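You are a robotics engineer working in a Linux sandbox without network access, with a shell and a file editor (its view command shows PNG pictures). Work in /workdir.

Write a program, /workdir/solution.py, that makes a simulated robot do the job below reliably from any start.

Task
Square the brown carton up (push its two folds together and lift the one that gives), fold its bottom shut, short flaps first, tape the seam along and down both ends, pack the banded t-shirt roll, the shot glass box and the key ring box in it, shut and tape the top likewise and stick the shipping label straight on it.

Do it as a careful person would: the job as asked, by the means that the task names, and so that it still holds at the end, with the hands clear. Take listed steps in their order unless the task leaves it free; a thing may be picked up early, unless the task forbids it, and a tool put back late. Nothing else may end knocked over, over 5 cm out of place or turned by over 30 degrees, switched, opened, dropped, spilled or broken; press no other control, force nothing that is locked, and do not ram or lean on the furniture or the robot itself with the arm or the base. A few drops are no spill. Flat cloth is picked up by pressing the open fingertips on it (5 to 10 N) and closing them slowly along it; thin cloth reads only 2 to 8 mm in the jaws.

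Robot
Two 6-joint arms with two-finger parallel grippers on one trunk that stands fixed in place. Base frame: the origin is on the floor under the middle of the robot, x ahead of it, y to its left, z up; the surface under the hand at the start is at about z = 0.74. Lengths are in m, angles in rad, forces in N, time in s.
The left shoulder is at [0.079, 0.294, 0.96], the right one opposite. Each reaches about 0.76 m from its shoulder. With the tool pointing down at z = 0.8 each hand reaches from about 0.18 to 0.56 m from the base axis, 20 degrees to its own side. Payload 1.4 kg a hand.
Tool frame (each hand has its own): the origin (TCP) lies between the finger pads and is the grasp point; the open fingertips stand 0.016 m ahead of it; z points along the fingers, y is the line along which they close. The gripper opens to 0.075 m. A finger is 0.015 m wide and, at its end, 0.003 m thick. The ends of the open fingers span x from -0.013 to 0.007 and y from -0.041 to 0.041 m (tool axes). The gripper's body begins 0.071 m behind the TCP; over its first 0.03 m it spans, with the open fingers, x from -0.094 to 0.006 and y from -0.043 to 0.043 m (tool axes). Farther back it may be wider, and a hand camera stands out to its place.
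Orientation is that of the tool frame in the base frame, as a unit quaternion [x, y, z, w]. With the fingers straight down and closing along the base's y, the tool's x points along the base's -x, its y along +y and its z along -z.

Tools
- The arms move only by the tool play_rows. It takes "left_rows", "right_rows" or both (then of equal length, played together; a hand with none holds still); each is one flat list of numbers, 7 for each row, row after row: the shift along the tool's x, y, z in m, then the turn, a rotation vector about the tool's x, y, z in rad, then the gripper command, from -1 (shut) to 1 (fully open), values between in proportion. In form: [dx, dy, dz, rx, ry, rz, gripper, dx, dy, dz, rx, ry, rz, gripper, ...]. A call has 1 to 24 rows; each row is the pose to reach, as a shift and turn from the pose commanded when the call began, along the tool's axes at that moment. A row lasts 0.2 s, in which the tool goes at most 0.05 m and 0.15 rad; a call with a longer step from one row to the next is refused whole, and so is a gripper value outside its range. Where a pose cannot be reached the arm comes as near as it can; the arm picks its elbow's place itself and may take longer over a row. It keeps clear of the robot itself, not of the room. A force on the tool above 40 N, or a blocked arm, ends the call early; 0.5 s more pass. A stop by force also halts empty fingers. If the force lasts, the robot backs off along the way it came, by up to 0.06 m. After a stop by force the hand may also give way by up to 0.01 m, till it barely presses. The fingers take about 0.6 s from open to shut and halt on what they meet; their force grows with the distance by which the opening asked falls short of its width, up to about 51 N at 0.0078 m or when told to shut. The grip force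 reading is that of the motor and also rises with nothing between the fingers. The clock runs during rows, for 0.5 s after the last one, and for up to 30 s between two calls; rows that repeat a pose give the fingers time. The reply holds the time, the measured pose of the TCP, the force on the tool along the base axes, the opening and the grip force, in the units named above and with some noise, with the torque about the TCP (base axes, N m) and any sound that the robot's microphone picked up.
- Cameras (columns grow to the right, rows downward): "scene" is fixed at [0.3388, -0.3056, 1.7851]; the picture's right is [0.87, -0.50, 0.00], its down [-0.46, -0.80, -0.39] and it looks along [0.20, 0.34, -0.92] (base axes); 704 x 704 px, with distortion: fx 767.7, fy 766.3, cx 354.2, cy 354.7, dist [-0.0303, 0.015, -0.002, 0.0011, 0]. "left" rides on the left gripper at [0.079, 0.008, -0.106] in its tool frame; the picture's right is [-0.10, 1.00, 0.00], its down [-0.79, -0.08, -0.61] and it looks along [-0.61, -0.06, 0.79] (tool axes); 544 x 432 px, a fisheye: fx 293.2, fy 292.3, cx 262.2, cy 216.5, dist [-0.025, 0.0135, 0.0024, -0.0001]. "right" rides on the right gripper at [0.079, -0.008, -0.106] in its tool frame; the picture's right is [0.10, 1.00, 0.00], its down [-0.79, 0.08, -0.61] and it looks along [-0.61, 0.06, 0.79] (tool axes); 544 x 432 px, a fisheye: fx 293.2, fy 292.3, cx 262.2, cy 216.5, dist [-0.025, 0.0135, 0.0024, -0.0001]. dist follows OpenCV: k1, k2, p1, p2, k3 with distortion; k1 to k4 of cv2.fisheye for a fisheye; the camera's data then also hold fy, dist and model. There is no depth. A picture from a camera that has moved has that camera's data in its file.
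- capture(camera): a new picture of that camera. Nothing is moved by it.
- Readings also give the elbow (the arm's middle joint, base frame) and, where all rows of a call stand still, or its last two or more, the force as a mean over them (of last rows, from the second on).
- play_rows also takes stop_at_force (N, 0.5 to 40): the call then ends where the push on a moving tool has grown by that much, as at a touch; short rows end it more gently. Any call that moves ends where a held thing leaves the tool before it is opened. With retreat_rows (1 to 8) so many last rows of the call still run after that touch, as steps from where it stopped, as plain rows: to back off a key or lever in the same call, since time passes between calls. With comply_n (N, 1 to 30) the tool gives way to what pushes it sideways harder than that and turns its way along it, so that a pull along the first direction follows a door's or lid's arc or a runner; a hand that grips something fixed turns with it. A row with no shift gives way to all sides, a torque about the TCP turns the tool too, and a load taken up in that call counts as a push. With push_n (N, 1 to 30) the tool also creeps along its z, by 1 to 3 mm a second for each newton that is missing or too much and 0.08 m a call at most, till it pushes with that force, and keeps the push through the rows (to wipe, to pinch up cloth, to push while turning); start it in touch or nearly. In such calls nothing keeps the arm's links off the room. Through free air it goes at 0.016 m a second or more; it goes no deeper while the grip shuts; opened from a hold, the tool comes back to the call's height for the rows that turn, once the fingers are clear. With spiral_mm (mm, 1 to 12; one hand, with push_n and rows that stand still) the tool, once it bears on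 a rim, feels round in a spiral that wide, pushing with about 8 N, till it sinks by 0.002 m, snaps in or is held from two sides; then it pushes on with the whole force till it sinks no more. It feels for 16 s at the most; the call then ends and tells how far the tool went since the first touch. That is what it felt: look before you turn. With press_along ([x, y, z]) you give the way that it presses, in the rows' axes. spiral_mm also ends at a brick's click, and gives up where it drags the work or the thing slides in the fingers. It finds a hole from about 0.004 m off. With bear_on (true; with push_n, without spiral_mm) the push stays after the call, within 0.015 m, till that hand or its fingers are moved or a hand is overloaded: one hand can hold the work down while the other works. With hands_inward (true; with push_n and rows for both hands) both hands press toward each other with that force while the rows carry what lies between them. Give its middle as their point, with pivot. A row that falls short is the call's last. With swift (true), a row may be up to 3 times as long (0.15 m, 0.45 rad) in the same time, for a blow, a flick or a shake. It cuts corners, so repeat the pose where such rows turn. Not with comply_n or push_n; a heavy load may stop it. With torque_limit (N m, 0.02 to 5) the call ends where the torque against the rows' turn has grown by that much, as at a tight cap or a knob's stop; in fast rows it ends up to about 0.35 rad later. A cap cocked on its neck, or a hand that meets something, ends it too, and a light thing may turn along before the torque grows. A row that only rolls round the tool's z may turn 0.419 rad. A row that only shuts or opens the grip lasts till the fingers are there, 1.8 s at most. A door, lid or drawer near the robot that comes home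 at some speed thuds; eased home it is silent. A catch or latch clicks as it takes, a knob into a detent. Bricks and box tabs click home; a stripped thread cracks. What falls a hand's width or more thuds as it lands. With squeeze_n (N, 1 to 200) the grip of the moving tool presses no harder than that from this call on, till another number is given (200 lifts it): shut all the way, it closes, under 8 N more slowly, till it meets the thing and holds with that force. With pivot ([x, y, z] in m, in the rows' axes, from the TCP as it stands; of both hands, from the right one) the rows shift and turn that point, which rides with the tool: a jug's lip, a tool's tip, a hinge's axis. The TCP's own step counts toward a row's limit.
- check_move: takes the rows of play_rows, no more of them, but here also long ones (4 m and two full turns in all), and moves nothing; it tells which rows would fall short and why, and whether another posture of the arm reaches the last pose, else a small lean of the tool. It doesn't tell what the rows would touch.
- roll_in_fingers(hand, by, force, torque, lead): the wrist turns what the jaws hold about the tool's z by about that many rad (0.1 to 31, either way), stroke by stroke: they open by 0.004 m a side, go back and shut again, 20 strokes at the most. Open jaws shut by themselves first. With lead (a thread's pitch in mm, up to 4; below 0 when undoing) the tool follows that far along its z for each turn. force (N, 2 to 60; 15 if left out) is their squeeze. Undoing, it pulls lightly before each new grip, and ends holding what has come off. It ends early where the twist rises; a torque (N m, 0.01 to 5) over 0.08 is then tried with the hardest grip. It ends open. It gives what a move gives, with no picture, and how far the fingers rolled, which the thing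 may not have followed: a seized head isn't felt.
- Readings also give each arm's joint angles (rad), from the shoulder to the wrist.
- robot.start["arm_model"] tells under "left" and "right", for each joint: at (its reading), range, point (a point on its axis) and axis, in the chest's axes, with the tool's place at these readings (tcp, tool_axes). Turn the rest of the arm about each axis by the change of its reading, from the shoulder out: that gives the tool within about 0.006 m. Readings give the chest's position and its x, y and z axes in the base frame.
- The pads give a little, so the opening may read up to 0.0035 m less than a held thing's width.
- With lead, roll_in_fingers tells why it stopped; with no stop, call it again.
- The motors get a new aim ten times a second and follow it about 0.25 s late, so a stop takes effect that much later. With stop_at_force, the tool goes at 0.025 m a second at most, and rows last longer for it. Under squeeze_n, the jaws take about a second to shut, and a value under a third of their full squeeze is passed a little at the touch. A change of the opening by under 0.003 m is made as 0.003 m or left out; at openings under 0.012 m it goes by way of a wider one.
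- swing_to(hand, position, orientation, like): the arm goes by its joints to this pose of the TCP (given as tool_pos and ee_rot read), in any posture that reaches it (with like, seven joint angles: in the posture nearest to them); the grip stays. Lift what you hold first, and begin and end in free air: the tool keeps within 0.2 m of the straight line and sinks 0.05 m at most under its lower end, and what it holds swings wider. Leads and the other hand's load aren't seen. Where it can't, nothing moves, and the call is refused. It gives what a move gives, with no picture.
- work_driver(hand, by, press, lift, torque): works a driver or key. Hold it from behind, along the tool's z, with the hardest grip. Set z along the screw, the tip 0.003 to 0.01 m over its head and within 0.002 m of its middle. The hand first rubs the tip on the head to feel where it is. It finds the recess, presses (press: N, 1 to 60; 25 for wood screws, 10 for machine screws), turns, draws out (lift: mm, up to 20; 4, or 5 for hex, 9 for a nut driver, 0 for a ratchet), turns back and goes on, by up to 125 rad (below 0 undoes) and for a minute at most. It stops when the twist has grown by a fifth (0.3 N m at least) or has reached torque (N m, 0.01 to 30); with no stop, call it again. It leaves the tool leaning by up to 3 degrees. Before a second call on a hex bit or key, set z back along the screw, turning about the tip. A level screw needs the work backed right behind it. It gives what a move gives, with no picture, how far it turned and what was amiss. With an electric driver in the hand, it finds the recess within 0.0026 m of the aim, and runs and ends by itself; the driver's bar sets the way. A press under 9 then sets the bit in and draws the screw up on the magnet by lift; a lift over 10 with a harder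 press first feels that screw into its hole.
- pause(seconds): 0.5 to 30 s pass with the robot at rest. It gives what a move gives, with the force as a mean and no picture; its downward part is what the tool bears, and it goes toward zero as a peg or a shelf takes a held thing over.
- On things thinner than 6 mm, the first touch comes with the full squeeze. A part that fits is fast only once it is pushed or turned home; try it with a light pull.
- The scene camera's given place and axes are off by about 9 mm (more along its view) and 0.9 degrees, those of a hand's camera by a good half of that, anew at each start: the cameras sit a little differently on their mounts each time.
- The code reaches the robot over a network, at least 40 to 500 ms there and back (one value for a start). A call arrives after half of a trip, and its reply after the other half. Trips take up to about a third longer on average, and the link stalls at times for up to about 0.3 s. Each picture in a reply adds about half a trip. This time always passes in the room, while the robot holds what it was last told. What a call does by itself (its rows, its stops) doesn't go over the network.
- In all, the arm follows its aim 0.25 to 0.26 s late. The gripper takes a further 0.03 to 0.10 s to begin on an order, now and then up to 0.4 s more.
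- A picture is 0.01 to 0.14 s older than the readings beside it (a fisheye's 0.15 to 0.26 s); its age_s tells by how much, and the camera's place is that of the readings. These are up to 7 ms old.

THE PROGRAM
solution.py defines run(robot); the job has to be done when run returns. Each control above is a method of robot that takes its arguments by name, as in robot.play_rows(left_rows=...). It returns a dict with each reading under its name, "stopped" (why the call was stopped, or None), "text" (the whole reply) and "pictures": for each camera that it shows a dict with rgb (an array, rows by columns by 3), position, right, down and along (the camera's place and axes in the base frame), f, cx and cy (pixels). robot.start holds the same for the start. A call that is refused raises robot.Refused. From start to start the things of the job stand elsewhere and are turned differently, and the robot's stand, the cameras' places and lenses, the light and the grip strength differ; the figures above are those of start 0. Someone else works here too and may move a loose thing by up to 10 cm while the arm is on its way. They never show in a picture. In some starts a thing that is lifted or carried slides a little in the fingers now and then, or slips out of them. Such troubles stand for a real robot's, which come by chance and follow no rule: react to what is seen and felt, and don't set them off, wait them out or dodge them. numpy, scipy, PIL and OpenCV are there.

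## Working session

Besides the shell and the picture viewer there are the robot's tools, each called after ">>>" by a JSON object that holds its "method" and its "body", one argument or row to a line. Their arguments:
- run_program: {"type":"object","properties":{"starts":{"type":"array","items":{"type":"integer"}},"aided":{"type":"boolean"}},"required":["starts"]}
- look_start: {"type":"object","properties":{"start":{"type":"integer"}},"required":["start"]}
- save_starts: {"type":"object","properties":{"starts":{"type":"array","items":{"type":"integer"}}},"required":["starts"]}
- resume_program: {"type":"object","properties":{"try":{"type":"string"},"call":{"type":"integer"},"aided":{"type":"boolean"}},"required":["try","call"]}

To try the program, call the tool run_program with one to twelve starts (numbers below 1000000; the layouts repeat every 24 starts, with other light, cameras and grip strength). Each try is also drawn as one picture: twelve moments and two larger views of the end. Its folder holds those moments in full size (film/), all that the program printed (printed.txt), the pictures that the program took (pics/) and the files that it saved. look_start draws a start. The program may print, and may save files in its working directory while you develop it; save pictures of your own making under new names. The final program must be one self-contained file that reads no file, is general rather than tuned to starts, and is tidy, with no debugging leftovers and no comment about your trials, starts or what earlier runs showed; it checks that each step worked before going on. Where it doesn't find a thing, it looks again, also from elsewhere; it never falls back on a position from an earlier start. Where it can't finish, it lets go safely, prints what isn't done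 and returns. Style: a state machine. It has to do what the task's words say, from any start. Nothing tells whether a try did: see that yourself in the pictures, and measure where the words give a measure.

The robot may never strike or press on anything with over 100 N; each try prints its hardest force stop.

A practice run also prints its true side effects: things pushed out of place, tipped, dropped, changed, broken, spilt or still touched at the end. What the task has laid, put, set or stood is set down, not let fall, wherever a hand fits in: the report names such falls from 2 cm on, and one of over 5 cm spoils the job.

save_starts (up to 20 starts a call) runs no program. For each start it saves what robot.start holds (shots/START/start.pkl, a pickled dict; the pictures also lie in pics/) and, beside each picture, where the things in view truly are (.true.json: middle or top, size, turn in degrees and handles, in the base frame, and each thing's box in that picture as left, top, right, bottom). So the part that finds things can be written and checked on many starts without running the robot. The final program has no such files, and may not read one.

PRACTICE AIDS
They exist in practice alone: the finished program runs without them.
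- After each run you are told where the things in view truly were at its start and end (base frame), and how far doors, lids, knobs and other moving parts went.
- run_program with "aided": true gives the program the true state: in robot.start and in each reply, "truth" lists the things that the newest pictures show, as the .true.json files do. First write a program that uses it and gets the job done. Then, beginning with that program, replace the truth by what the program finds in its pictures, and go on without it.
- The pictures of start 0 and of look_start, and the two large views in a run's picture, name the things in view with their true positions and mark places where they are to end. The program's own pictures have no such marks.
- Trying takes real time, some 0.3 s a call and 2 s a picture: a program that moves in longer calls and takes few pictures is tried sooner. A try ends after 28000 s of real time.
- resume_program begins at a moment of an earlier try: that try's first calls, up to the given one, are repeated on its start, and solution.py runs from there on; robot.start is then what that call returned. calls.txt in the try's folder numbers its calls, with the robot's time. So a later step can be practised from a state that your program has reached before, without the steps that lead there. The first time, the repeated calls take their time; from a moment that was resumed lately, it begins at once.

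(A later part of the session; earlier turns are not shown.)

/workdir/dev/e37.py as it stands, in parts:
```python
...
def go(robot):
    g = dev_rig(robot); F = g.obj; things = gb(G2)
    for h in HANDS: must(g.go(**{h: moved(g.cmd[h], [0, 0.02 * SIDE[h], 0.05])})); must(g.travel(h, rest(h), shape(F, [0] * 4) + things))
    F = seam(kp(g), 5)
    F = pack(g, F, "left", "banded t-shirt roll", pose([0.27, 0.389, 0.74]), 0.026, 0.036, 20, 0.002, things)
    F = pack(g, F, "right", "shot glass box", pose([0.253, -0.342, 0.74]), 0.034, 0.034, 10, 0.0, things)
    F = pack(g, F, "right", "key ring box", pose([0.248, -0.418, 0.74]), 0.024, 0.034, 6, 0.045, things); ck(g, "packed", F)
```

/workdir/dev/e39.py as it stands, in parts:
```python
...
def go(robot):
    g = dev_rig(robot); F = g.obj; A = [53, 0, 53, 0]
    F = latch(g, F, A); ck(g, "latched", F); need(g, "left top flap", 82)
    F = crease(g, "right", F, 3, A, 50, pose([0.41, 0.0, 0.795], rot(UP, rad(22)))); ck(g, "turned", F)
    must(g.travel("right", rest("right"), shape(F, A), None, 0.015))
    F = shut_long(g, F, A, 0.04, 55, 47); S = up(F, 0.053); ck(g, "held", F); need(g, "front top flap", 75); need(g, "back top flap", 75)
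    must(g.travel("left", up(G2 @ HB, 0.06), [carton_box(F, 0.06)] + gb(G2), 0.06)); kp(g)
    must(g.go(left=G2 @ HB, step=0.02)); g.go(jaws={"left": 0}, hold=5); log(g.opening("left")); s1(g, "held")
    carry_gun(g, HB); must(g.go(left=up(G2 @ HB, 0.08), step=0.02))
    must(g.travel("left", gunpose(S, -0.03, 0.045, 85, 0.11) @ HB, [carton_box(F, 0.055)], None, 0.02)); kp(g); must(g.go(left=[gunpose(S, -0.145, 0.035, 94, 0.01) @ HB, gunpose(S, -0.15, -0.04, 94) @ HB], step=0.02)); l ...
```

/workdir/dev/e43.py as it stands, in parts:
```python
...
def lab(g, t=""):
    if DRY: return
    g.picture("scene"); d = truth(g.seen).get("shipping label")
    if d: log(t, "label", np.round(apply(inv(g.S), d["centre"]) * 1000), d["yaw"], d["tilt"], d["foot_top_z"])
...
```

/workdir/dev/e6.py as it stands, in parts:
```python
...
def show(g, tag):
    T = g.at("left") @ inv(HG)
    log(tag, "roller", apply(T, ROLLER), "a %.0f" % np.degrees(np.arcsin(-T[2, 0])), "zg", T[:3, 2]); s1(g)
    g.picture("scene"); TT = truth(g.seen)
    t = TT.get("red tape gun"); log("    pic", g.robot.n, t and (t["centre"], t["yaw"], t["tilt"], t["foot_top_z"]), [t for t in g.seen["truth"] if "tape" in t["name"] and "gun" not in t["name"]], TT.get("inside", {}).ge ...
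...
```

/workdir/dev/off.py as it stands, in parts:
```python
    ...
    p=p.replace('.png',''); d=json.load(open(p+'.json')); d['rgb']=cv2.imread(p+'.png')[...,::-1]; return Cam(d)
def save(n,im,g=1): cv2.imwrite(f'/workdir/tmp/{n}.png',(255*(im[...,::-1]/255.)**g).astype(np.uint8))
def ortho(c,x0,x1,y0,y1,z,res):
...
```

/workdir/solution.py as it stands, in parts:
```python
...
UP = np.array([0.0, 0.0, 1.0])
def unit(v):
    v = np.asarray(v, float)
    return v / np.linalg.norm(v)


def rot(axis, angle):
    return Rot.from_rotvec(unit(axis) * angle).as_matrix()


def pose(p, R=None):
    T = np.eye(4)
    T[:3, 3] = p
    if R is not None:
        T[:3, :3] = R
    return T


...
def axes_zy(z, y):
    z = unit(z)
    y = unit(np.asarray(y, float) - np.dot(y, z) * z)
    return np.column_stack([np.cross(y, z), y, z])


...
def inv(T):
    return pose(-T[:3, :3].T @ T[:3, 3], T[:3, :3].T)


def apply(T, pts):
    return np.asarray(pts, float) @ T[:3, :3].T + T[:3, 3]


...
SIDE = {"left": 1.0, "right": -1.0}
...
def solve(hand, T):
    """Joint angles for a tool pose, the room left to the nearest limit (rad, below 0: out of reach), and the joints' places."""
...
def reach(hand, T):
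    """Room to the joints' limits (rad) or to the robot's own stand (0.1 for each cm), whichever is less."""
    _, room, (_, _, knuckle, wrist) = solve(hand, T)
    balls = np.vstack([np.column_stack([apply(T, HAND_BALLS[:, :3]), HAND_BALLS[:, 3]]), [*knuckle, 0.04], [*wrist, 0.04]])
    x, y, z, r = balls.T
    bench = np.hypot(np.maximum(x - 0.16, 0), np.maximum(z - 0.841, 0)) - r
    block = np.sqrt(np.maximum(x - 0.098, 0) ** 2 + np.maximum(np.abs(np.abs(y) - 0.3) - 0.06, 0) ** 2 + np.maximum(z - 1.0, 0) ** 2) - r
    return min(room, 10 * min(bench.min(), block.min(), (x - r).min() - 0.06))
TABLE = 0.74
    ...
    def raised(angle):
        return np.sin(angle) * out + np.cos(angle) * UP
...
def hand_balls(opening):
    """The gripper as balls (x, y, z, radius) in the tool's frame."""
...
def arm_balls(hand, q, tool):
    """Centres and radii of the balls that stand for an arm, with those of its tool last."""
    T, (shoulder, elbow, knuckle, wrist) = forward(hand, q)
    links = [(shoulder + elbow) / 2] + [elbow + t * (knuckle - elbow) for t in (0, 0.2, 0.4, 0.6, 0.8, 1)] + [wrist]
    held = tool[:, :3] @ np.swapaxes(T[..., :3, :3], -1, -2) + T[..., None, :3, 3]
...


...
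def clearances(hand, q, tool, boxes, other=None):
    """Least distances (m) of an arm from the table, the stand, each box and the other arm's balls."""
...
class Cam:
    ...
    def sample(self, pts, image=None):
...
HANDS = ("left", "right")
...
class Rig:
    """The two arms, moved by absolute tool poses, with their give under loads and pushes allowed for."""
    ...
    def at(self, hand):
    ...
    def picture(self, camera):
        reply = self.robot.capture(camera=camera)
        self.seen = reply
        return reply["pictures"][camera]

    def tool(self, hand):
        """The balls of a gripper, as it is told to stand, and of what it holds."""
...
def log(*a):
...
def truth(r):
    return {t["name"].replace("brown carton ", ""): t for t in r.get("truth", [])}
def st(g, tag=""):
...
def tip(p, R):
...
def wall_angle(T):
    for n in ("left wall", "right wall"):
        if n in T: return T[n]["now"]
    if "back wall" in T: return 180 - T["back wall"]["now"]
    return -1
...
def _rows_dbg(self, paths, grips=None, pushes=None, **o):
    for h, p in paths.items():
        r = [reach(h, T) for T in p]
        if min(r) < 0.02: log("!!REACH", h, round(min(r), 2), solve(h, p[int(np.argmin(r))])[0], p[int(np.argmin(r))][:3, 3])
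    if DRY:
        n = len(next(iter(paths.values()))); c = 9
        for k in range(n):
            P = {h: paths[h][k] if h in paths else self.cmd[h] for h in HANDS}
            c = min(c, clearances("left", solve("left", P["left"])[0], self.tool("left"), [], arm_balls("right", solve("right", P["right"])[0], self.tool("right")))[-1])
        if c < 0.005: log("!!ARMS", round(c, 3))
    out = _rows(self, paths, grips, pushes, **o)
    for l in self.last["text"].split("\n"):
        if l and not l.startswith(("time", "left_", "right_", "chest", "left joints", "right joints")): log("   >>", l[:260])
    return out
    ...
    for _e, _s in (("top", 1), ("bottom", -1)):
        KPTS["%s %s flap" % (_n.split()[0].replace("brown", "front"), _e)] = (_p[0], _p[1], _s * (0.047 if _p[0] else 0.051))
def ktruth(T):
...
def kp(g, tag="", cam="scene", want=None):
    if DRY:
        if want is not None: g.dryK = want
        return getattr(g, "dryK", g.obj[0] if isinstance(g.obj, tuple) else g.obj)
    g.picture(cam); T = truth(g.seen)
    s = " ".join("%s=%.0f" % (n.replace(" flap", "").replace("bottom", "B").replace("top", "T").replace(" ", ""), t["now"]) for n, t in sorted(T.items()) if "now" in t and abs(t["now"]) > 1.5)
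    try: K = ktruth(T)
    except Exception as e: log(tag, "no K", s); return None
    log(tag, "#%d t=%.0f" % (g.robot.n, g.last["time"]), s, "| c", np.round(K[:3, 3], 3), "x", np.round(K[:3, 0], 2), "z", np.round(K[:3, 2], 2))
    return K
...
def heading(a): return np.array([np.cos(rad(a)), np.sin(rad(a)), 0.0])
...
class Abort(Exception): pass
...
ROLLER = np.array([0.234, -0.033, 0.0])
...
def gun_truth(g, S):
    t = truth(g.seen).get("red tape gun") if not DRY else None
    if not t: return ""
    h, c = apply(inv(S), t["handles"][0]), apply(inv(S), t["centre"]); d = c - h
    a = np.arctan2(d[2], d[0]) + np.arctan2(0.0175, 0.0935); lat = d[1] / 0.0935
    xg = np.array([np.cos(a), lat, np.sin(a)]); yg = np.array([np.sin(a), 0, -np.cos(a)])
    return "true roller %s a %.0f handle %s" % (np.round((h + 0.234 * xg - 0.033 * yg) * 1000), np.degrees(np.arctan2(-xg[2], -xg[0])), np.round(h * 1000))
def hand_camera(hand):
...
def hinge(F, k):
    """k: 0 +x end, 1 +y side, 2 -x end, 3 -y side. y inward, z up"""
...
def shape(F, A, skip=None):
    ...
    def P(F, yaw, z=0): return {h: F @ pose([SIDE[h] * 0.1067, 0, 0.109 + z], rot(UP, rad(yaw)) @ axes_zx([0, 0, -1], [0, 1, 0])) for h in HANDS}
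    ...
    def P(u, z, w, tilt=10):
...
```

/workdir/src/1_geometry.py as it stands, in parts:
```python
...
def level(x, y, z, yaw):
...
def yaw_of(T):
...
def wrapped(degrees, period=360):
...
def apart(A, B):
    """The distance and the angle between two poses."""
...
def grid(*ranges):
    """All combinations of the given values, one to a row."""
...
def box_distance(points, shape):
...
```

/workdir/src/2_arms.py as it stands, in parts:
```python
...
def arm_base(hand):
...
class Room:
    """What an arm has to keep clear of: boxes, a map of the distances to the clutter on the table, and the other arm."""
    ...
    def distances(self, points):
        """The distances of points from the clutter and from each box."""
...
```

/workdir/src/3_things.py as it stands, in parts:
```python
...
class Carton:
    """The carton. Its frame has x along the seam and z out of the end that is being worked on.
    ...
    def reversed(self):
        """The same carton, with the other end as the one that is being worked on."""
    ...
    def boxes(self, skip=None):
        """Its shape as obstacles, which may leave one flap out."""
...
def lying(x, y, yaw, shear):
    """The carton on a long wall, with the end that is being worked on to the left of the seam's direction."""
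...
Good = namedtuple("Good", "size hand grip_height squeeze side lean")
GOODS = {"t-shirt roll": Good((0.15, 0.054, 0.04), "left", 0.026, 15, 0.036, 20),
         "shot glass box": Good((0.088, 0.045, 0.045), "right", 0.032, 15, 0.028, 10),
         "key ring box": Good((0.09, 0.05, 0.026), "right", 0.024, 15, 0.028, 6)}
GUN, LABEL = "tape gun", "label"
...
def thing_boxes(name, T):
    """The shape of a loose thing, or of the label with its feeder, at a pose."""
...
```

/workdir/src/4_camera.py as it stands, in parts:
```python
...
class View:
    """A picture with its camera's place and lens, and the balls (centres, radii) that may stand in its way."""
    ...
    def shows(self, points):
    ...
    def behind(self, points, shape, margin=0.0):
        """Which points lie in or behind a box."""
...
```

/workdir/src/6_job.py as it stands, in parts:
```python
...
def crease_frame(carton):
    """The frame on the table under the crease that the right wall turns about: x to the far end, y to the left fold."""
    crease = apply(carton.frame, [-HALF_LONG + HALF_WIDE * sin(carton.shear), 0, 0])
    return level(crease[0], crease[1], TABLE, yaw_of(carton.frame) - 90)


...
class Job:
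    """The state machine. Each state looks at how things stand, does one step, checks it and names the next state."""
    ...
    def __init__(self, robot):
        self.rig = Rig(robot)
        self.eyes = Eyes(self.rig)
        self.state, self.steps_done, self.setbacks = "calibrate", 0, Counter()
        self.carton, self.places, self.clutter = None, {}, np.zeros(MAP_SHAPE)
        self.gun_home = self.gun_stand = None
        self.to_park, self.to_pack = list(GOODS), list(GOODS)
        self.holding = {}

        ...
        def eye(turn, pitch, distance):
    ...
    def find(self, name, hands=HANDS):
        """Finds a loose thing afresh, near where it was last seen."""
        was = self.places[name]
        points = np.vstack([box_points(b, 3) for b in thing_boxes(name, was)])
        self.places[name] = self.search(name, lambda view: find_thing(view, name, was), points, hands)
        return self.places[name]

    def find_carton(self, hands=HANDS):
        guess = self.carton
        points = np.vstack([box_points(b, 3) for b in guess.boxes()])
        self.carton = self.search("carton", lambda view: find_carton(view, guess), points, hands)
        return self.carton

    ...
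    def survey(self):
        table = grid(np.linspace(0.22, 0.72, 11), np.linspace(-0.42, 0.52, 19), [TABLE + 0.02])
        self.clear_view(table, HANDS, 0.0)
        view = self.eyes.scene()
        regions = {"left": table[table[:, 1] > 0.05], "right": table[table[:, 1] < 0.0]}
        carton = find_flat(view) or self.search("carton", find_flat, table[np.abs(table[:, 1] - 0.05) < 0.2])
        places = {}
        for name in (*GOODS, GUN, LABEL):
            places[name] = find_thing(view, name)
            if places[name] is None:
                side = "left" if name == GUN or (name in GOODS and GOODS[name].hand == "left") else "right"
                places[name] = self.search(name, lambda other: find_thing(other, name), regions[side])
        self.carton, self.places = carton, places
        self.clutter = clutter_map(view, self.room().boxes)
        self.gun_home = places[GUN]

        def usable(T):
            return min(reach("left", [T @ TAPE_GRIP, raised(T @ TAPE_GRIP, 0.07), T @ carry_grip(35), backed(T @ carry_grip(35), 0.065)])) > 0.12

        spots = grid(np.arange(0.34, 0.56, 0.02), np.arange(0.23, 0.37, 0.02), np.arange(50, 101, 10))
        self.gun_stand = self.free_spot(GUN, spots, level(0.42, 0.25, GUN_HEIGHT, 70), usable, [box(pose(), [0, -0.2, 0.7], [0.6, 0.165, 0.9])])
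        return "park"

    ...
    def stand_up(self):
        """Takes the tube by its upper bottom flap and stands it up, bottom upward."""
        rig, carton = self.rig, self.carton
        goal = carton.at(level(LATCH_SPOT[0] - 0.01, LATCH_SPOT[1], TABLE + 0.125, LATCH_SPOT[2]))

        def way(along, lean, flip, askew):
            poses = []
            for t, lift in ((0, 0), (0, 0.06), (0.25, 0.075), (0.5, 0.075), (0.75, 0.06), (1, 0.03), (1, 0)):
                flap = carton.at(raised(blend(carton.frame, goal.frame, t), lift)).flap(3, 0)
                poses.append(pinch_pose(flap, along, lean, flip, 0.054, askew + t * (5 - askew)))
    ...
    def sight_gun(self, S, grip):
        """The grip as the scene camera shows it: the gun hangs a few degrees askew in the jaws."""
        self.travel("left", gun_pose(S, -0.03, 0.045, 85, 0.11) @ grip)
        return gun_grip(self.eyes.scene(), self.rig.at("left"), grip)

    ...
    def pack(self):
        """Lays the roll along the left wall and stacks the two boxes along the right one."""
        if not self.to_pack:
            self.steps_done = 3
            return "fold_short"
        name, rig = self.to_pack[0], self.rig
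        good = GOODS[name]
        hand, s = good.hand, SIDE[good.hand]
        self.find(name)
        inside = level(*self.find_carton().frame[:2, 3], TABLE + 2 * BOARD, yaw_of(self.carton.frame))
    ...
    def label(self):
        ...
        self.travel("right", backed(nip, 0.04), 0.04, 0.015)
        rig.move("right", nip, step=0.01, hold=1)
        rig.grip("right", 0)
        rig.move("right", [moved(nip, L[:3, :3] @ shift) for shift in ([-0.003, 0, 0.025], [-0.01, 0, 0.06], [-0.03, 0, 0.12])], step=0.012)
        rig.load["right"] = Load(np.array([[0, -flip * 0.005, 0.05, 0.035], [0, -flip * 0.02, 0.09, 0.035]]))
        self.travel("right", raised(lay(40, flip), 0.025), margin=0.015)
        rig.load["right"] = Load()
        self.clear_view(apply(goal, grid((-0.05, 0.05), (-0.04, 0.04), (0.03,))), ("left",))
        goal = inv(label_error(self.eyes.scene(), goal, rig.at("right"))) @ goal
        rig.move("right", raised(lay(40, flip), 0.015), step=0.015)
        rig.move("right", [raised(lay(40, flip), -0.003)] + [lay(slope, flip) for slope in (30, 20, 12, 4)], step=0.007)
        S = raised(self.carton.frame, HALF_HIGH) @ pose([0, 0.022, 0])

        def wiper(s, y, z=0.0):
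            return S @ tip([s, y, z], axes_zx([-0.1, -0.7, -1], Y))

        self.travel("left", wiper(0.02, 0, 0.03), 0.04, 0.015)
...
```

```bash
cd /workdir; cat > src/5_eyes.py <<'E'
# ------------------------------------------------------------------------------------------------------------ seeing

def clutter_map(views, boxes):
    """For each cell of the table, the distance to the nearest cell that no view shows bare or under one of the boxes."""
    cells = grid(*[corner + MAP_CELL * np.arange(n) for corner, n in zip(MAP_CORNER, MAP_SHAPE)], [TABLE])
    bare, known = np.zeros(len(cells), bool), np.zeros(len(cells), bool)
    for view in views:
        light = cv2.GaussianBlur(np.log(view.rgb.astype(np.float32).mean(-1) + 8), (0, 0), 1.0)
        slope = np.hypot(cv2.Sobel(light, -1, 1, 0), cv2.Sobel(light, -1, 0, 1)) / 8
        shown, brightness = view.shows(cells), view.sample(light, cells)
        smooth = shown & (view.sample(cv2.dilate(slope, np.ones((3, 3))), cells) < 0.09)
        bare |= smooth & (brightness > np.percentile(brightness[smooth], 70) - 0.85)
        known |= np.any([view.behind(cells, shape, 0.014) for shape in boxes], 0) & ~view.outside(cells)
    free = (bare | known).reshape(MAP_SHAPE).astype(np.uint8)
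    _, islands, sizes, _ = cv2.connectedComponentsWithStats(1 - free)
    free[sizes[islands, cv2.CC_STAT_AREA] < 12] = 1
    return cv2.distanceTransform(free, cv2.DIST_L2, 5) * MAP_CELL


class Eyes:
    """The three cameras, of which the scene camera is brought into line with the arms."""

    SHOWING = ({"left": (0.33, 0.24, 0.87), "right": (0.33, -0.16, 0.87)}, {"left": (0.56, 0.26, 0.87), "right": (0.56, -0.14, 0.87)},
               {"left": (0.45, 0.10, 0.96), "right": (0.42, -0.22, 0.96)})

    def __init__(self, rig):
        self.rig, self.correction, self.last = rig, np.eye(4), None

    def scene(self):
        centres, radii = zip(*[self.rig.arm(hand) for hand in HANDS])
        self.last = View(self.rig.picture("scene"), self.correction, (np.vstack(centres), np.hstack(radii) + 0.008))
        return self.last

    def wrist(self, hand):
        fingers = self.rig.arm(hand)[0][8:22], self.rig.arm(hand)[1][8:22]
        centres, radii = zip(fingers, self.rig.arm(OTHER[hand]))
        return View(self.rig.picture(hand), blockers=(np.vstack(centres), np.hstack(radii)))

    def hidden(self, points, balls):
        return self.last.hidden(points, (balls[0], balls[1] + 0.008))

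    def outside(self, points):
        return self.last.outside(points)

    def showing_pose(self, bare, hand, liked):
        """A pose near a place that shows the shut fingers' outline against a plain, light ground."""
        light = np.log(bare.rgb.astype(np.float32).mean(-1) + 8)
        table = np.median(bare.sample(light, grid(np.linspace(0.25, 0.6, 20), np.linspace(-0.2, 0.4, 30), [TABLE])))
        places = liked + grid(np.arange(-0.12, 0.121, 0.02), np.arange(-0.12, 0.121, 0.02), [0])
        around = places[:, None] + grid(*[np.linspace(-0.04, 0.04, 13)] * 2, [0])
        gloom = (np.maximum(table - 0.5 - bare.sample(light, around), 0) + ~bare.shows(around)).mean(1)
        costs = np.linalg.norm(places - liked, axis=1) + 2 * gloom
        poses, cost = [], []
        for k in np.argsort(costs)[:40]:
            sight, way = unit(places[k] - bare.eye), np.degrees(np.arctan2(*(places[k] - arm_base(hand))[1::-1]))
            for pitch, turn, flip in itertools.product((25, 40, 55, 70), (0, -30, 30), (1, -1)):
                axes = axes_zy(heading(way + turn) * cos(pitch) - UP * sin(pitch), flip * sight)
                poses.append(tip(places[k], axes))
                cost.append(costs[k] + 0.3 * (axes[:, 2] @ sight) ** 2 + 0.0005 * abs(turn) + 0.02 * (SIDE[hand] * axes[1, 0] < 0))
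        poses = np.array(poses)
        lowest = Room([], np.zeros(MAP_SHAPE)).clearances(hand, solve(hand, poses)[0], hand_balls(0))[:, -1]
        return poses[np.argmin(cost + 5 * np.maximum(0.2 - reach(hand, poses), 0) + 20 * np.maximum(0.025 - lowest, 0))]

    def showing_poses(self, bare):
        return [{hand: self.showing_pose(bare, hand, np.array(place)) for hand, place in pair.items()} for pair in self.SHOWING]

    def sight_fingers(self, bare, poses):
        self.scene()
        return []

    def calibrate(self, sightings):
        pass


E
sed -i 's/self.clutter = clutter_map(view, self.room().boxes)/self.clutter = clutter_map([view], self.room().boxes)/' src/6_job.py
cat > dev/harness.py <<'E'


# =============================== DEV HARNESS ===============================
import json, time, pickle, base64, os, sys, traceback
np.set_printoptions(precision=3, suppress=True, linewidth=220)
RESUME, DRY, STOP_AT, USE_TRUTH, CHECKS = None, False, None, {"flat", "carton", "thing", "gun", "label"}, True
_log = None
def note(*a):
    global _log
    if DRY: return print("   ", *a)
    _log = _log or open("log.txt", "a")
    print(*[round(x, 4) if isinstance(x, float) else x for x in a], file=_log, flush=True)
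class Counted:
    def __init__(self, robot, n=0):
        self._r = robot; self.n = n; self.start = robot.start; self.Refused = robot.Refused; self.truth = {}; self.truth_list = []
    def __getattr__(self, k):
        f = getattr(self._r, k)
        def call(**kw):
            self.n += 1
            out = f(**kw)
            if k == "capture":
                self.truth_list = out.get("truth") or []
                self.truth = {t["name"].replace("brown carton ", ""): t for t in self.truth_list}
            elif not DRY:
                for l in out["text"].split("\n"):
                    if l and not l.startswith(("time", "left_", "right_", "chest", "left joints", "right joints")): note("   >> #%d" % self.n, l[:200])
            return out
        return call
TRUE_NAME = {"t-shirt roll": "banded t-shirt roll", "shot glass box": "shot glass box", "key ring box": "key ring box", GUN: "red tape gun", LABEL: "shipping label"}
WALLS = ("left", "back", "right", "front")
def true_carton(T, guess=None):
    w = [T[n]["now"] for n in ("left wall", "right wall") if n in T] + [180 - T[n]["now"] for n in ("back wall",) if n in T]
    if not w and guess is None: return None
    def fit(shear):
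        c = Carton(np.eye(4), shear); a, b = [], []
        for k, n in enumerate(WALLS):
            p = c.hinge(k)[:3, 3]
            for name, q, key in ((n + " top flap", p, "pivot"), (n + " bottom flap", p * [1, 1, -1], "pivot"), ("brown carton" if k == 3 else n + " wall", p * [1, 1, 0], "centre")):
                if name in T: a.append(q); b.append(T[name][key])
        a, b = np.array(a), np.array(b)
        if len(a) < 3 or np.linalg.svd(a - a.mean(0))[1][1] < 0.02: return None
        R = Rotation.align_vectors(b - b.mean(0), a - a.mean(0))[0].as_matrix()
        return pose(b.mean(0) - R @ a.mean(0), R)
    shear = w[0] - 90 if w else 0.0
    K = fit(shear)
    if K is None: return None
    c = Carton(K, shear, *[tuple(T.get("%s %s flap" % (n, e), {}).get("now", np.nan) for n in WALLS) for e in ("top", "bottom")])
    if guess is None: return c.reversed()
    half = lambda c: Carton(c.frame @ pose(axes=rot(UP, 180)), c.shear, c.flaps[2:] + c.flaps[:2], c.under[2:] + c.under[:2])
    c = min((c, half(c), c.reversed(), half(c.reversed())), key=lambda c: apart(c.frame, guess.frame)[1])
    fill = lambda a, b: tuple(float(y if np.isnan(x) else x) for x, y in zip(a, b))
    return replace(c, flaps=fill(c.flaps, guess.flaps), under=fill(c.under, guess.under))
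def tidy_carton(c):
    if c is None: return None
    F = c.frame
    if c.standing: return c.at(level(*F[:3, 3], yaw_of(F)))
    return lying(*F[:2, 3], yaw_of(F), c.shear)
def true_thing(T, name, was=None):
    t = T.get(TRUE_NAME[name])
    if t is None: return None
    if name == GUN: return level(*t["handles"][0][:2], GUN_HEIGHT, t["yaw"])
    if name == LABEL: return level(*t["centre"][:2], LABEL_HEIGHT, t["yaw"] + 90)
    yaw = t["yaw"] if was is None else yaw_of(was) + wrapped(t["yaw"] - yaw_of(was), 180)
    return level(*t["centre"][:2], TABLE, yaw)
def true_gun(T, nominal):
    t = T.get("red tape gun")
    if not t: return None
    h, c = np.array(t["handles"][0]), np.array(t["centre"])
    R = Rotation.align_vectors([unit(c - h)], [unit(nominal[:3, :3] @ [0.0935, 0.0175, 0])])[0].as_matrix()
    return pose(h, R @ nominal[:3, :3])
def show_carton(c):
    return "None" if c is None else "c %s yaw %.1f up %.2f shear %.0f flaps %s" % (c.frame[:3, 3], yaw_of(c.frame), c.frame[2, 2], c.shear, np.round(c.flaps))
def show_pose(T): return "None" if T is None else "%s yaw %.1f" % (T[:3, 3], yaw_of(T))
def plain(x): return ("carton", x.frame, x.shear, x.flaps, x.under) if isinstance(x, Carton) else x
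def record(kind, view, *args):
    if DRY: return
    with open("views.pkl", "ab") as f:
        pickle.dump(dict(kind=kind, n=view.n, camera=view.name, state=JOB.state, done=JOB.steps_done, truth=view.truth_list, blockers=view.blockers,
                         correction=inv(view.given) @ view.pose, args=[plain(a) for a in args], at={h: JOB.rig.at(h) for h in HANDS},
                         opening={h: JOB.rig.opening(h) for h in HANDS}), f)
def _tag(view, name):
    r = JOB.rig.robot; view.truth, view.truth_list, view.n, view.name = r.truth, r.truth_list, r.n, name
    record("view", view); return view
_scene, _wrist = Eyes.scene, Eyes.wrist
Eyes.scene = lambda self: _tag(_scene(self), "scene")
Eyes.wrist = lambda self, hand: _tag(_wrist(self, hand), hand)
_real = {n: globals().get(n) for n in ("find_flat", "find_carton", "find_thing", "gun_grip", "label_error")}
def _both(key, name, view, args, true, show):
    record(name, view, *args)
    found, t0 = None, time.process_time()
    if _real[name] and key not in USE_TRUTH: found = _real[name](view, *args)
    if view.truth and not DRY: note("  #%d %s %s true:" % (view.n, view.name, name), *[a for a in args if isinstance(a, str)], show(true))
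    if key in USE_TRUTH: return true
    note("  #%d %s %s seen:" % (view.n, view.name, name), *[a for a in args if isinstance(a, str)], show(found), "(%.1fs)" % (time.process_time() - t0))
    return found
def find_flat(view, *a): return _both("flat", "find_flat", view, a, tidy_carton(true_carton(view.truth)), show_carton)
def find_carton(view, guess, *a): return _both("carton", "find_carton", view, (guess, *a), tidy_carton(true_carton(view.truth, guess)), show_carton)
def find_thing(view, name, was=None, *a): return _both("thing", "find_thing", view, (name, was, *a), true_thing(view.truth, name, was), show_pose)
def gun_grip(view, tool, grip):
    G = true_gun(view.truth, tool @ inv(grip))
    return _both("gun", "gun_grip", view, (tool, grip), None if G is None else inv(G) @ tool, lambda g: "None" if g is None else "roller off %s" % (1000 * (apply(tool @ inv(g), ROLLER) - apply(tool @ inv(grip), ROLLER))))
def label_error(view, goal, tool): return _both("label", "label_error", view, (goal, tool), np.eye(4), show_pose)
def check(tag, S=None):
    if DRY or not CHECKS: return
    view = JOB.eyes.scene(); record("check", view, tag, JOB.carton)
    T = view.truth
    if not T: return note("  check", tag, "#%d" % view.n)
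    c = true_carton(T, JOB.carton); extra = ""
    if S is not None and c is not None and "left" in JOB.holding:
        G = true_gun(T, JOB.rig.at("left") @ inv(JOB.holding["left"][1]))
        if G is not None: extra = "true roller %s" % np.round(1000 * apply(inv(raised(c.frame, HALF_HIGH)) @ G, ROLLER))
    note("  check", tag, "#%d" % view.n, show_carton(c), extra)
_play = Rig.play
def _play_dbg(self, paths, pushes=None, **o):
    for h, p in paths.items():
        r = reach(h, np.array(p))
        if r.min() < 0.02: note("!!REACH", JOB.state, sys._getframe(2).f_lineno, h, round(r.min(), 2), solve(h, p[int(np.argmin(r))])[0], p[int(np.argmin(r))][:3, 3])
    if DRY: dry_check(self, paths)
    return _play(self, paths, pushes, **o)
Rig.play = _play_dbg
class Stop(Exception): pass
def snapshot(job):
    rig = job.rig
    d = {k: plain(v) for k, v in vars(job).items() if k not in ("rig", "eyes", "setbacks")}
    d["clutter"] = job.clutter.astype(np.float16)
    r = {k: v for k, v in vars(rig).items() if k not in ("robot", "last", "load")}
    r["last"] = {k: v for k, v in rig.last.items() if k not in ("pictures", "truth", "arm_model")}
    v = job.eyes.last
    cam = v and dict(position=v.given[:3, 3], right=v.given[:3, 0], down=v.given[:3, 1], along=v.given[:3, 2], f=v.focal[0], fy=v.focal[1], cx=v.centre[0], cy=v.centre[1], dist=list(v.lens), shape=v.rgb.shape)
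    return dict(n=rig.robot.n, job=d, rig=r, load={h: tuple(l) for h, l in rig.load.items()}, cam=cam, eyes={k: v for k, v in vars(job.eyes).items() if k not in ("rig", "last")}, setbacks=dict(job.setbacks))
def restore(job, d):
    for k, v in d["job"].items(): setattr(job, k, Carton(*v[1:]) if isinstance(v, tuple) and v and isinstance(v[0], str) and v[0] == "carton" else v)
    job.clutter = job.clutter.astype(float); vars(job.rig).update(d["rig"]); job.rig.load = {h: Load(*l) for h, l in d["load"].items()}
    vars(job.eyes).update(d["eyes"]); job.rig.robot.n = d["n"]
    if d["cam"]: job.eyes.last = View(dict(d["cam"], rgb=np.zeros(d["cam"]["shape"])), job.eyes.correction)
_step = Job.step
def _step_dbg(self):
    n = self.rig.robot.n
    if not DRY: pickle.dump(snapshot(self), open("ck_%04d_%s.pkl" % (n, self.state), "wb"))
    if STOP_AT and (self.state, self.steps_done) == STOP_AT or self.state == STOP_AT: raise Stop()
    note("== %s #%d t=%.0f" % (self.state, n, self.rig.last["time"]))
    try: _step(self)
    except Trouble as t:
        note("** TROUBLE", self.state, "#%d" % self.rig.robot.n, str(t)[:200], [f.lineno for f in traceback.extract_tb(sys.exc_info()[2])][1:4]); self.troubles = getattr(self, "troubles", 0) + 1
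        if self.troubles > MAX_TROUBLES: check("trouble"); raise Stop()
        raise
Job.step = _step_dbg
MAX_TROUBLES = 99
def run(robot):
    global JOB
    counted = Counted(robot)
    if RESUME:
        d = pickle.loads(base64.b64decode(RESUME)); counted.start = d["rig"]["last"]
    JOB = Job(counted)
    if RESUME: restore(JOB, d)
    try: JOB.run()
    except Stop: pass
    except Exception: note(traceback.format_exc()); raise
    note("== END", JOB.state, "#%d t=%.0f" % (counted.n, JOB.rig.last["time"]))
E
cat > dev/build <<'E'
#!/usr/bin/env python3
# build [run:call] [NAME=value ...]   -> dev solution.py
import sys,glob,base64,py_compile
s="".join(open(f).read() for f in sorted(glob.glob('/workdir/src/*.py')))+open('/workdir/dev/harness.py').read()
for a in sys.argv[1:]:
    if '=' in a: s+=a+"\n"
    elif a.endswith('.py'): s+=open(a).read()
    else:
        r,n=a.split(':'); f=glob.glob('/workdir/runs/%03d_*/ck_%04d_*.pkl'%(int(r),int(n)))[0]
        s+='RESUME = %r\n'%base64.b64encode(open(f,'rb').read()).decode(); print('resume',f.split('/')[-2],'call',int(n),f.split('/')[-1])
open('/workdir/solution.py','w').write(s); py_compile.compile('/workdir/solution.py',doraise=True)
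E
chmod +x dev/build
cat > dev/lib.py <<'E'
import glob,json,pickle,os,sys,time
exec(compile("".join(open(f).read() for f in sorted(glob.glob('/workdir/src/*.py'))),'src','exec'))
np.set_printoptions(precision=3, suppress=True, linewidth=220)
def picture(p):
    p=p.replace('.png',''); d=json.load(open(p+'.json')); d['rgb']=cv2.imread(p+'.png')[...,::-1]; return d
def save(n,im,g=1): cv2.imwrite(f'/workdir/tmp/{n}.png',(255*(np.clip(im,0,255)[...,::-1]/255.)**g).astype(np.uint8))
def sheet(n,ims,cols,g=1):
    H=max(i.shape[0] for i in ims);W=max(i.shape[1] for i in ims)
    ims=[cv2.copyMakeBorder(np.ascontiguousarray(i).astype(np.uint8),0,H-i.shape[0]+2,0,W-i.shape[1]+2,0) for i in ims]
    while len(ims)%cols: ims.append(np.zeros_like(ims[0]))
    save(n,np.vstack([np.hstack(ims[k:k+cols]) for k in range(0,len(ims),cols)]),g)
def label_im(im,t): im=np.ascontiguousarray(im); cv2.putText(im,str(t),(3,12),0,0.42,(0,255,0),1); return im
E
cat > dev/dryrun <<'E'
#!/usr/bin/env python3
# dryrun start... : runs the dev build against a robot that goes where it is told
import sys,json,pickle,glob,time
src="".join(open(f).read() for f in sorted(glob.glob('/workdir/src/*.py')))+open('/workdir/dev/harness.py').read()
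open('/workdir/tmp/dry.py','w').write(src)
exec(compile(src,'/workdir/tmp/dry.py','exec')); DRY=True; MAX_TROUBLES=0
for a in sys.argv[1:]:
    if '=' in a: exec(a)
QUIET=globals().get('QUIET',True)
def note(*a):
    if not QUIET or str(a[0]).startswith(('!!','**','== END','Trace')): print('   ',*a)
class Fake:
    Refused=KeyError
    def __init__(s,n):
        s.start=pickle.load(open(f'/workdir/shots/{n}/start.pkl','rb')); s.state=dict(s.start); s.truth=[]; s.t=0
        for c in ('left','right','scene'): s.truth+=json.load(open(f'/workdir/shots/{n}/pics/000_{c}.true.json'))['things']
        s.T={h:pose(s.start[h+'_tool_pos'],Rotation.from_quat(s.start[h+'_ee_rot']).as_matrix()) for h in HANDS}
    def play_rows(s,**kw):
        for h in HANDS:
            if h+'_rows' in kw:
                r=np.reshape(kw[h+'_rows'],(-1,7)); s.T[h]=T=s.T[h]@pose(r[-1,:3],Rotation.from_rotvec(r[-1,3:6]).as_matrix())
                gap=(r[-1,6]+1)*0.0375
                if gap==0:
                    f=sys._getframe()
                    while f and f.f_code.co_name!='pick_up': f=f.f_back
                    gap=f.f_locals['width'] if f else s.state[h+'_finger_gap'] if h in JOB.holding else 0.0025
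                s.state={**s.state,h+'_tool_pos':T[:3,3],h+'_ee_rot':Rotation.from_matrix(T[:3,:3]).as_quat(),h+'_finger_gap':gap}
        s.t+=0.2*len(r)+0.7
        return {**s.state,'text':'heard: rip rip','stopped':None,'time':s.t}
    def capture(s,camera): return {'pictures':s.start['pictures'],'truth':s.truth}
def dry_check(rig,paths):
    n=len(next(iter(paths.values()))); P={h:np.array(paths.get(h,[rig.goal[h]]*n)) for h in HANDS}
    B={h:arm_balls(h,solve(h,P[h])[0],rig.tool(h)) for h in HANDS}
    d=(np.linalg.norm(B['left'][0][:,:,None]-B['right'][0][:,None],axis=-1)-B['left'][1][:,None]-B['right'][1]).min()
    f=sys._getframe()
    while f.f_code.co_name!=JOB.state: f=f.f_back
    if d<-0.004: note('!!ARMS',JOB.state,f.f_lineno,round(d,3))
    if JOB.carton is None: return
    for h in paths:
        for name,T in JOB.places.items():
            c=min((box_distance(B[h][0],b)-B[h][1]).min() for b in thing_boxes(name,T))
            g=sys._getframe(); mine=set()
            while g:
                if g.f_code.co_name in('pick_up','set_down'): mine.add(g.f_locals['name'])
                g=g.f_back
            if c<0.0 and name not in mine and not (name==LABEL and JOB.state=='label'): note('!!HIT',JOB.state,f.f_lineno,h,name,round(c,3))
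        c=(Room([],JOB.clutter).distances(B[h][0])[...,0]-B[h][1]).min()
        if c<-0.002: note('!!CLUTTER',JOB.state,f.f_lineno,h,round(c,3))
def find_carton(view,guess,*a): return guess
_ft=find_thing
def find_thing(view,name,was=None,*a): return was if was is not None else _ft(view,name)
def gun_grip(view,tool,grip): return grip
def clutter_map(views,boxes):
    cells=grid(*[c+MAP_CELL*np.arange(n) for c,n in zip(MAP_CORNER,MAP_SHAPE)]); o=OFFSET
    x,y=(cells-o).T
    bad=((x>0.445)&(y<-0.29))|(x<0.175)|((y>0.40)&(x>0.25)&(x<0.485))|((x>0.735)&(y<0.25))
    return cv2.distanceTransform((~bad).reshape(MAP_SHAPE).astype(np.uint8),cv2.DIST_L2,5)*MAP_CELL
for a in sys.argv[1:]:
    if '=' in a: continue
    f=Fake(int(a)); w=np.array([t['centre'][:2] for t in f.truth if t['name']=='silicone wrap'] or [[0.472,-0.315]])
    OFFSET=np.array([w[:,0].min()-0.472,w[:,1].max()+0.315]); t0=time.time(); print('start',a,OFFSET)
    try: run(f)
    except Exception: pass
    print('    cpu %.0f'%(time.time()-t0))
E
chmod +x dev/dryrun; dev/dryrun QUIET=False 14
```

```text
start 14 [0. 0.]
    == calibrate #0 t=0
    == survey #12 t=20
    ** TROUBLE survey #36 the tape gun is not to be seen [815, 995, 876]
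    == END survey #36 t=55
    cpu 1
```

```bash
cd /workdir; grep -l "tape gun" shots/*/pics/*.true.json; grep -h -o '"name": "[^"]*"' shots/*/pics/*.true.json | sort | uniq -c | sort -rn | head -40; python3 - <<'E'
import json,glob
for f in glob.glob('/workdir/shots/*/pics/*.true.json'):
    for t in json.load(open(f))['things']:
        if 'gun' in t['name']: print(f,t)
E
grep -n "tape gun" dev/e*.py dev/steps.py | head
```

```text
shots/7/pics/000_left.true.json
shots/7/pics/000_right.true.json
shots/7/pics/000_scene.true.json
    282 "name": "silicone wrap"
     96 "name": "shot glass box"
     96 "name": "shipping label"
     96 "name": "key ring box"
     96 "name": "brown carton left bottom flap"
     96 "name": "brown carton inside"
     96 "name": "brown carton front bottom flap"
     96 "name": "banded t-shirt roll"
     93 "name": "brown carton left wall"
     87 "name": "brown carton back bottom flap"
     72 "name": "brown carton left top flap"
     60 "name": "brown carton front top flap"
     54 "name": "brown carton back wall"
     48 "name": "white shot glass"
     42 "name": "oven rack"
     39 "name": "brown carton right bottom flap"
     30 "name": "brown carton back top flap"
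     21 "name": "brown carton"
     12 "name": "label feeder"
      9 "name": "folded printed t-shirt"
      9 "name": "brown carton right wall"
      3 "name": "red tape gun"
      3 "name": "brown carton right top flap"
/workdir/shots/7/pics/000_scene.true.json {'name': 'red tape gun', 'centre': [0.557, 0.26, 0.769], 'size': [0.307, 0.125, 0.058], 'yaw': 4.0, 'tilt': 0, 'foot_top_z': [0.74, 0.798], 'handles': [[0.465, 0.237, 0.769]], 'box': [135, 179, 246, 302]}
/workdir/shots/7/pics/000_right.true.json {'name': 'red tape gun', 'centre': [0.557, 0.26, 0.769], 'size': [0.307, 0.125, 0.058], 'yaw': 4.0, 'tilt': 0, 'foot_top_z': [0.74, 0.798], 'handles': [[0.465, 0.237, 0.769]], 'box': [419, 205, 488, 308]}
/workdir/shots/7/pics/000_left.true.json {'name': 'red tape gun', 'centre': [0.557, 0.26, 0.769], 'size': [0.307, 0.125, 0.058], 'yaw': 4.0, 'tilt': 0, 'foot_top_z': [0.74, 0.798], 'handles': [[0.465, 0.237, 0.769]], 'box': [303, 170, 352, 323]}
dev/e1.py:9:    g.go(left=moved(G, [0, 0, 0.18])); st(g); g.picture("left"); log(truth(g.seen).get("red tape gun"))
dev/e1.py:11:    g.go(left=A); st(g); g.picture("scene"); log(truth(g.seen).get("red tape gun"))
dev/e1.py:17:        g.swing("right", T @ pose([0,0,-0.04])); g.go(right=T); g.picture("right"); st(g); log(truth(g.seen).get("red tape gun"))
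dev/e22.py:20:    g.picture("scene"); t = truth(g.seen).get("red tape gun"); log(t)
dev/e22.py:22:    g.go(left=up(G2 @ B, 0.15), step=0.02); s1(g, "lifted"); g.picture("scene"); log(truth(g.seen).get("red tape gun")); ck(g, "gun", F)
dev/e34.py:29:    must(g.go(left=up(G2 @ HB, 0.002), step=0.015)); g.carry("left"); g.go(left=G2 @ HB); g.go(jaws={"left": 0.075}, hold=3); g.go(left=up(G2 @ HB, 0.07)); F = seam(kp(g), 25); log(truth(g.seen).get("red tape gun")); ck(g, "taped", F)
dev/e4.py:19:        t = tr(g).get("red tape gun"); log("    ", t)
dev/e41.py:33:    must(g.go(left=up(G2 @ HB, 0.002), step=0.015)); g.carry("left"); g.go(left=G2 @ HB); g.go(jaws={"left": 0.075}, hold=3); g.go(left=up(G2 @ HB, 0.07)); F = seam(kp(g), 25); log(truth(g.seen).get("red tape gun")); ck(g, "taped", F)
dev/e5.py:12:    t = TT.get("red tape gun"); log("    pic", g.robot.n, t and (t["centre"], t["yaw"], t["tilt"], t["foot_top_z"]), [t for t in g.seen["truth"] if "tape" in t["name"] and "gun" not in t["name"]], TT.get("inside", {}).get("top"))
dev/e6.py:12:    t = TT.get("red tape gun"); log("    pic", g.robot.n, t and (t["centre"], t["yaw"], t["tilt"], t["foot_top_z"]), [t for t in g.seen["truth"] if "tape" in t["name"] and "gun" not in t["name"]], TT.get("inside", {}).get("top"))
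```

```bash
cd /workdir; cat > tmp/v1.py <<'E'
exec(open('/workdir/dev/lib.py').read())
ims=[]
for name,z,h in (('banded t-shirt roll',0.78,.1),('shot glass box',0.785,.07),('key ring box',0.766,.07),('shipping label',0.815,.1)):
    for s in (2,3,4,5,9,14,17):
        v=View(picture(f'shots/{s}/pics/000_scene'))
        t=[t for t in json.load(open(f'shots/{s}/pics/000_scene.true.json'))['things'] if t['name']==name][0]
        T=level(*t['centre'][:2],z,t['yaw']+(90 if 'label' in name else 0))
        g=np.linspace(-h,h,210); P=apply(T,grid(g[::-1],g,[0])[:,[1,0,2]]).reshape(210,210,3)
        ims.append(label_im(v.sample(v.rgb,P),s))
sheet('a',ims,7,0.8)
E
python3 tmp/v1.py
```

```text
(no output)
```

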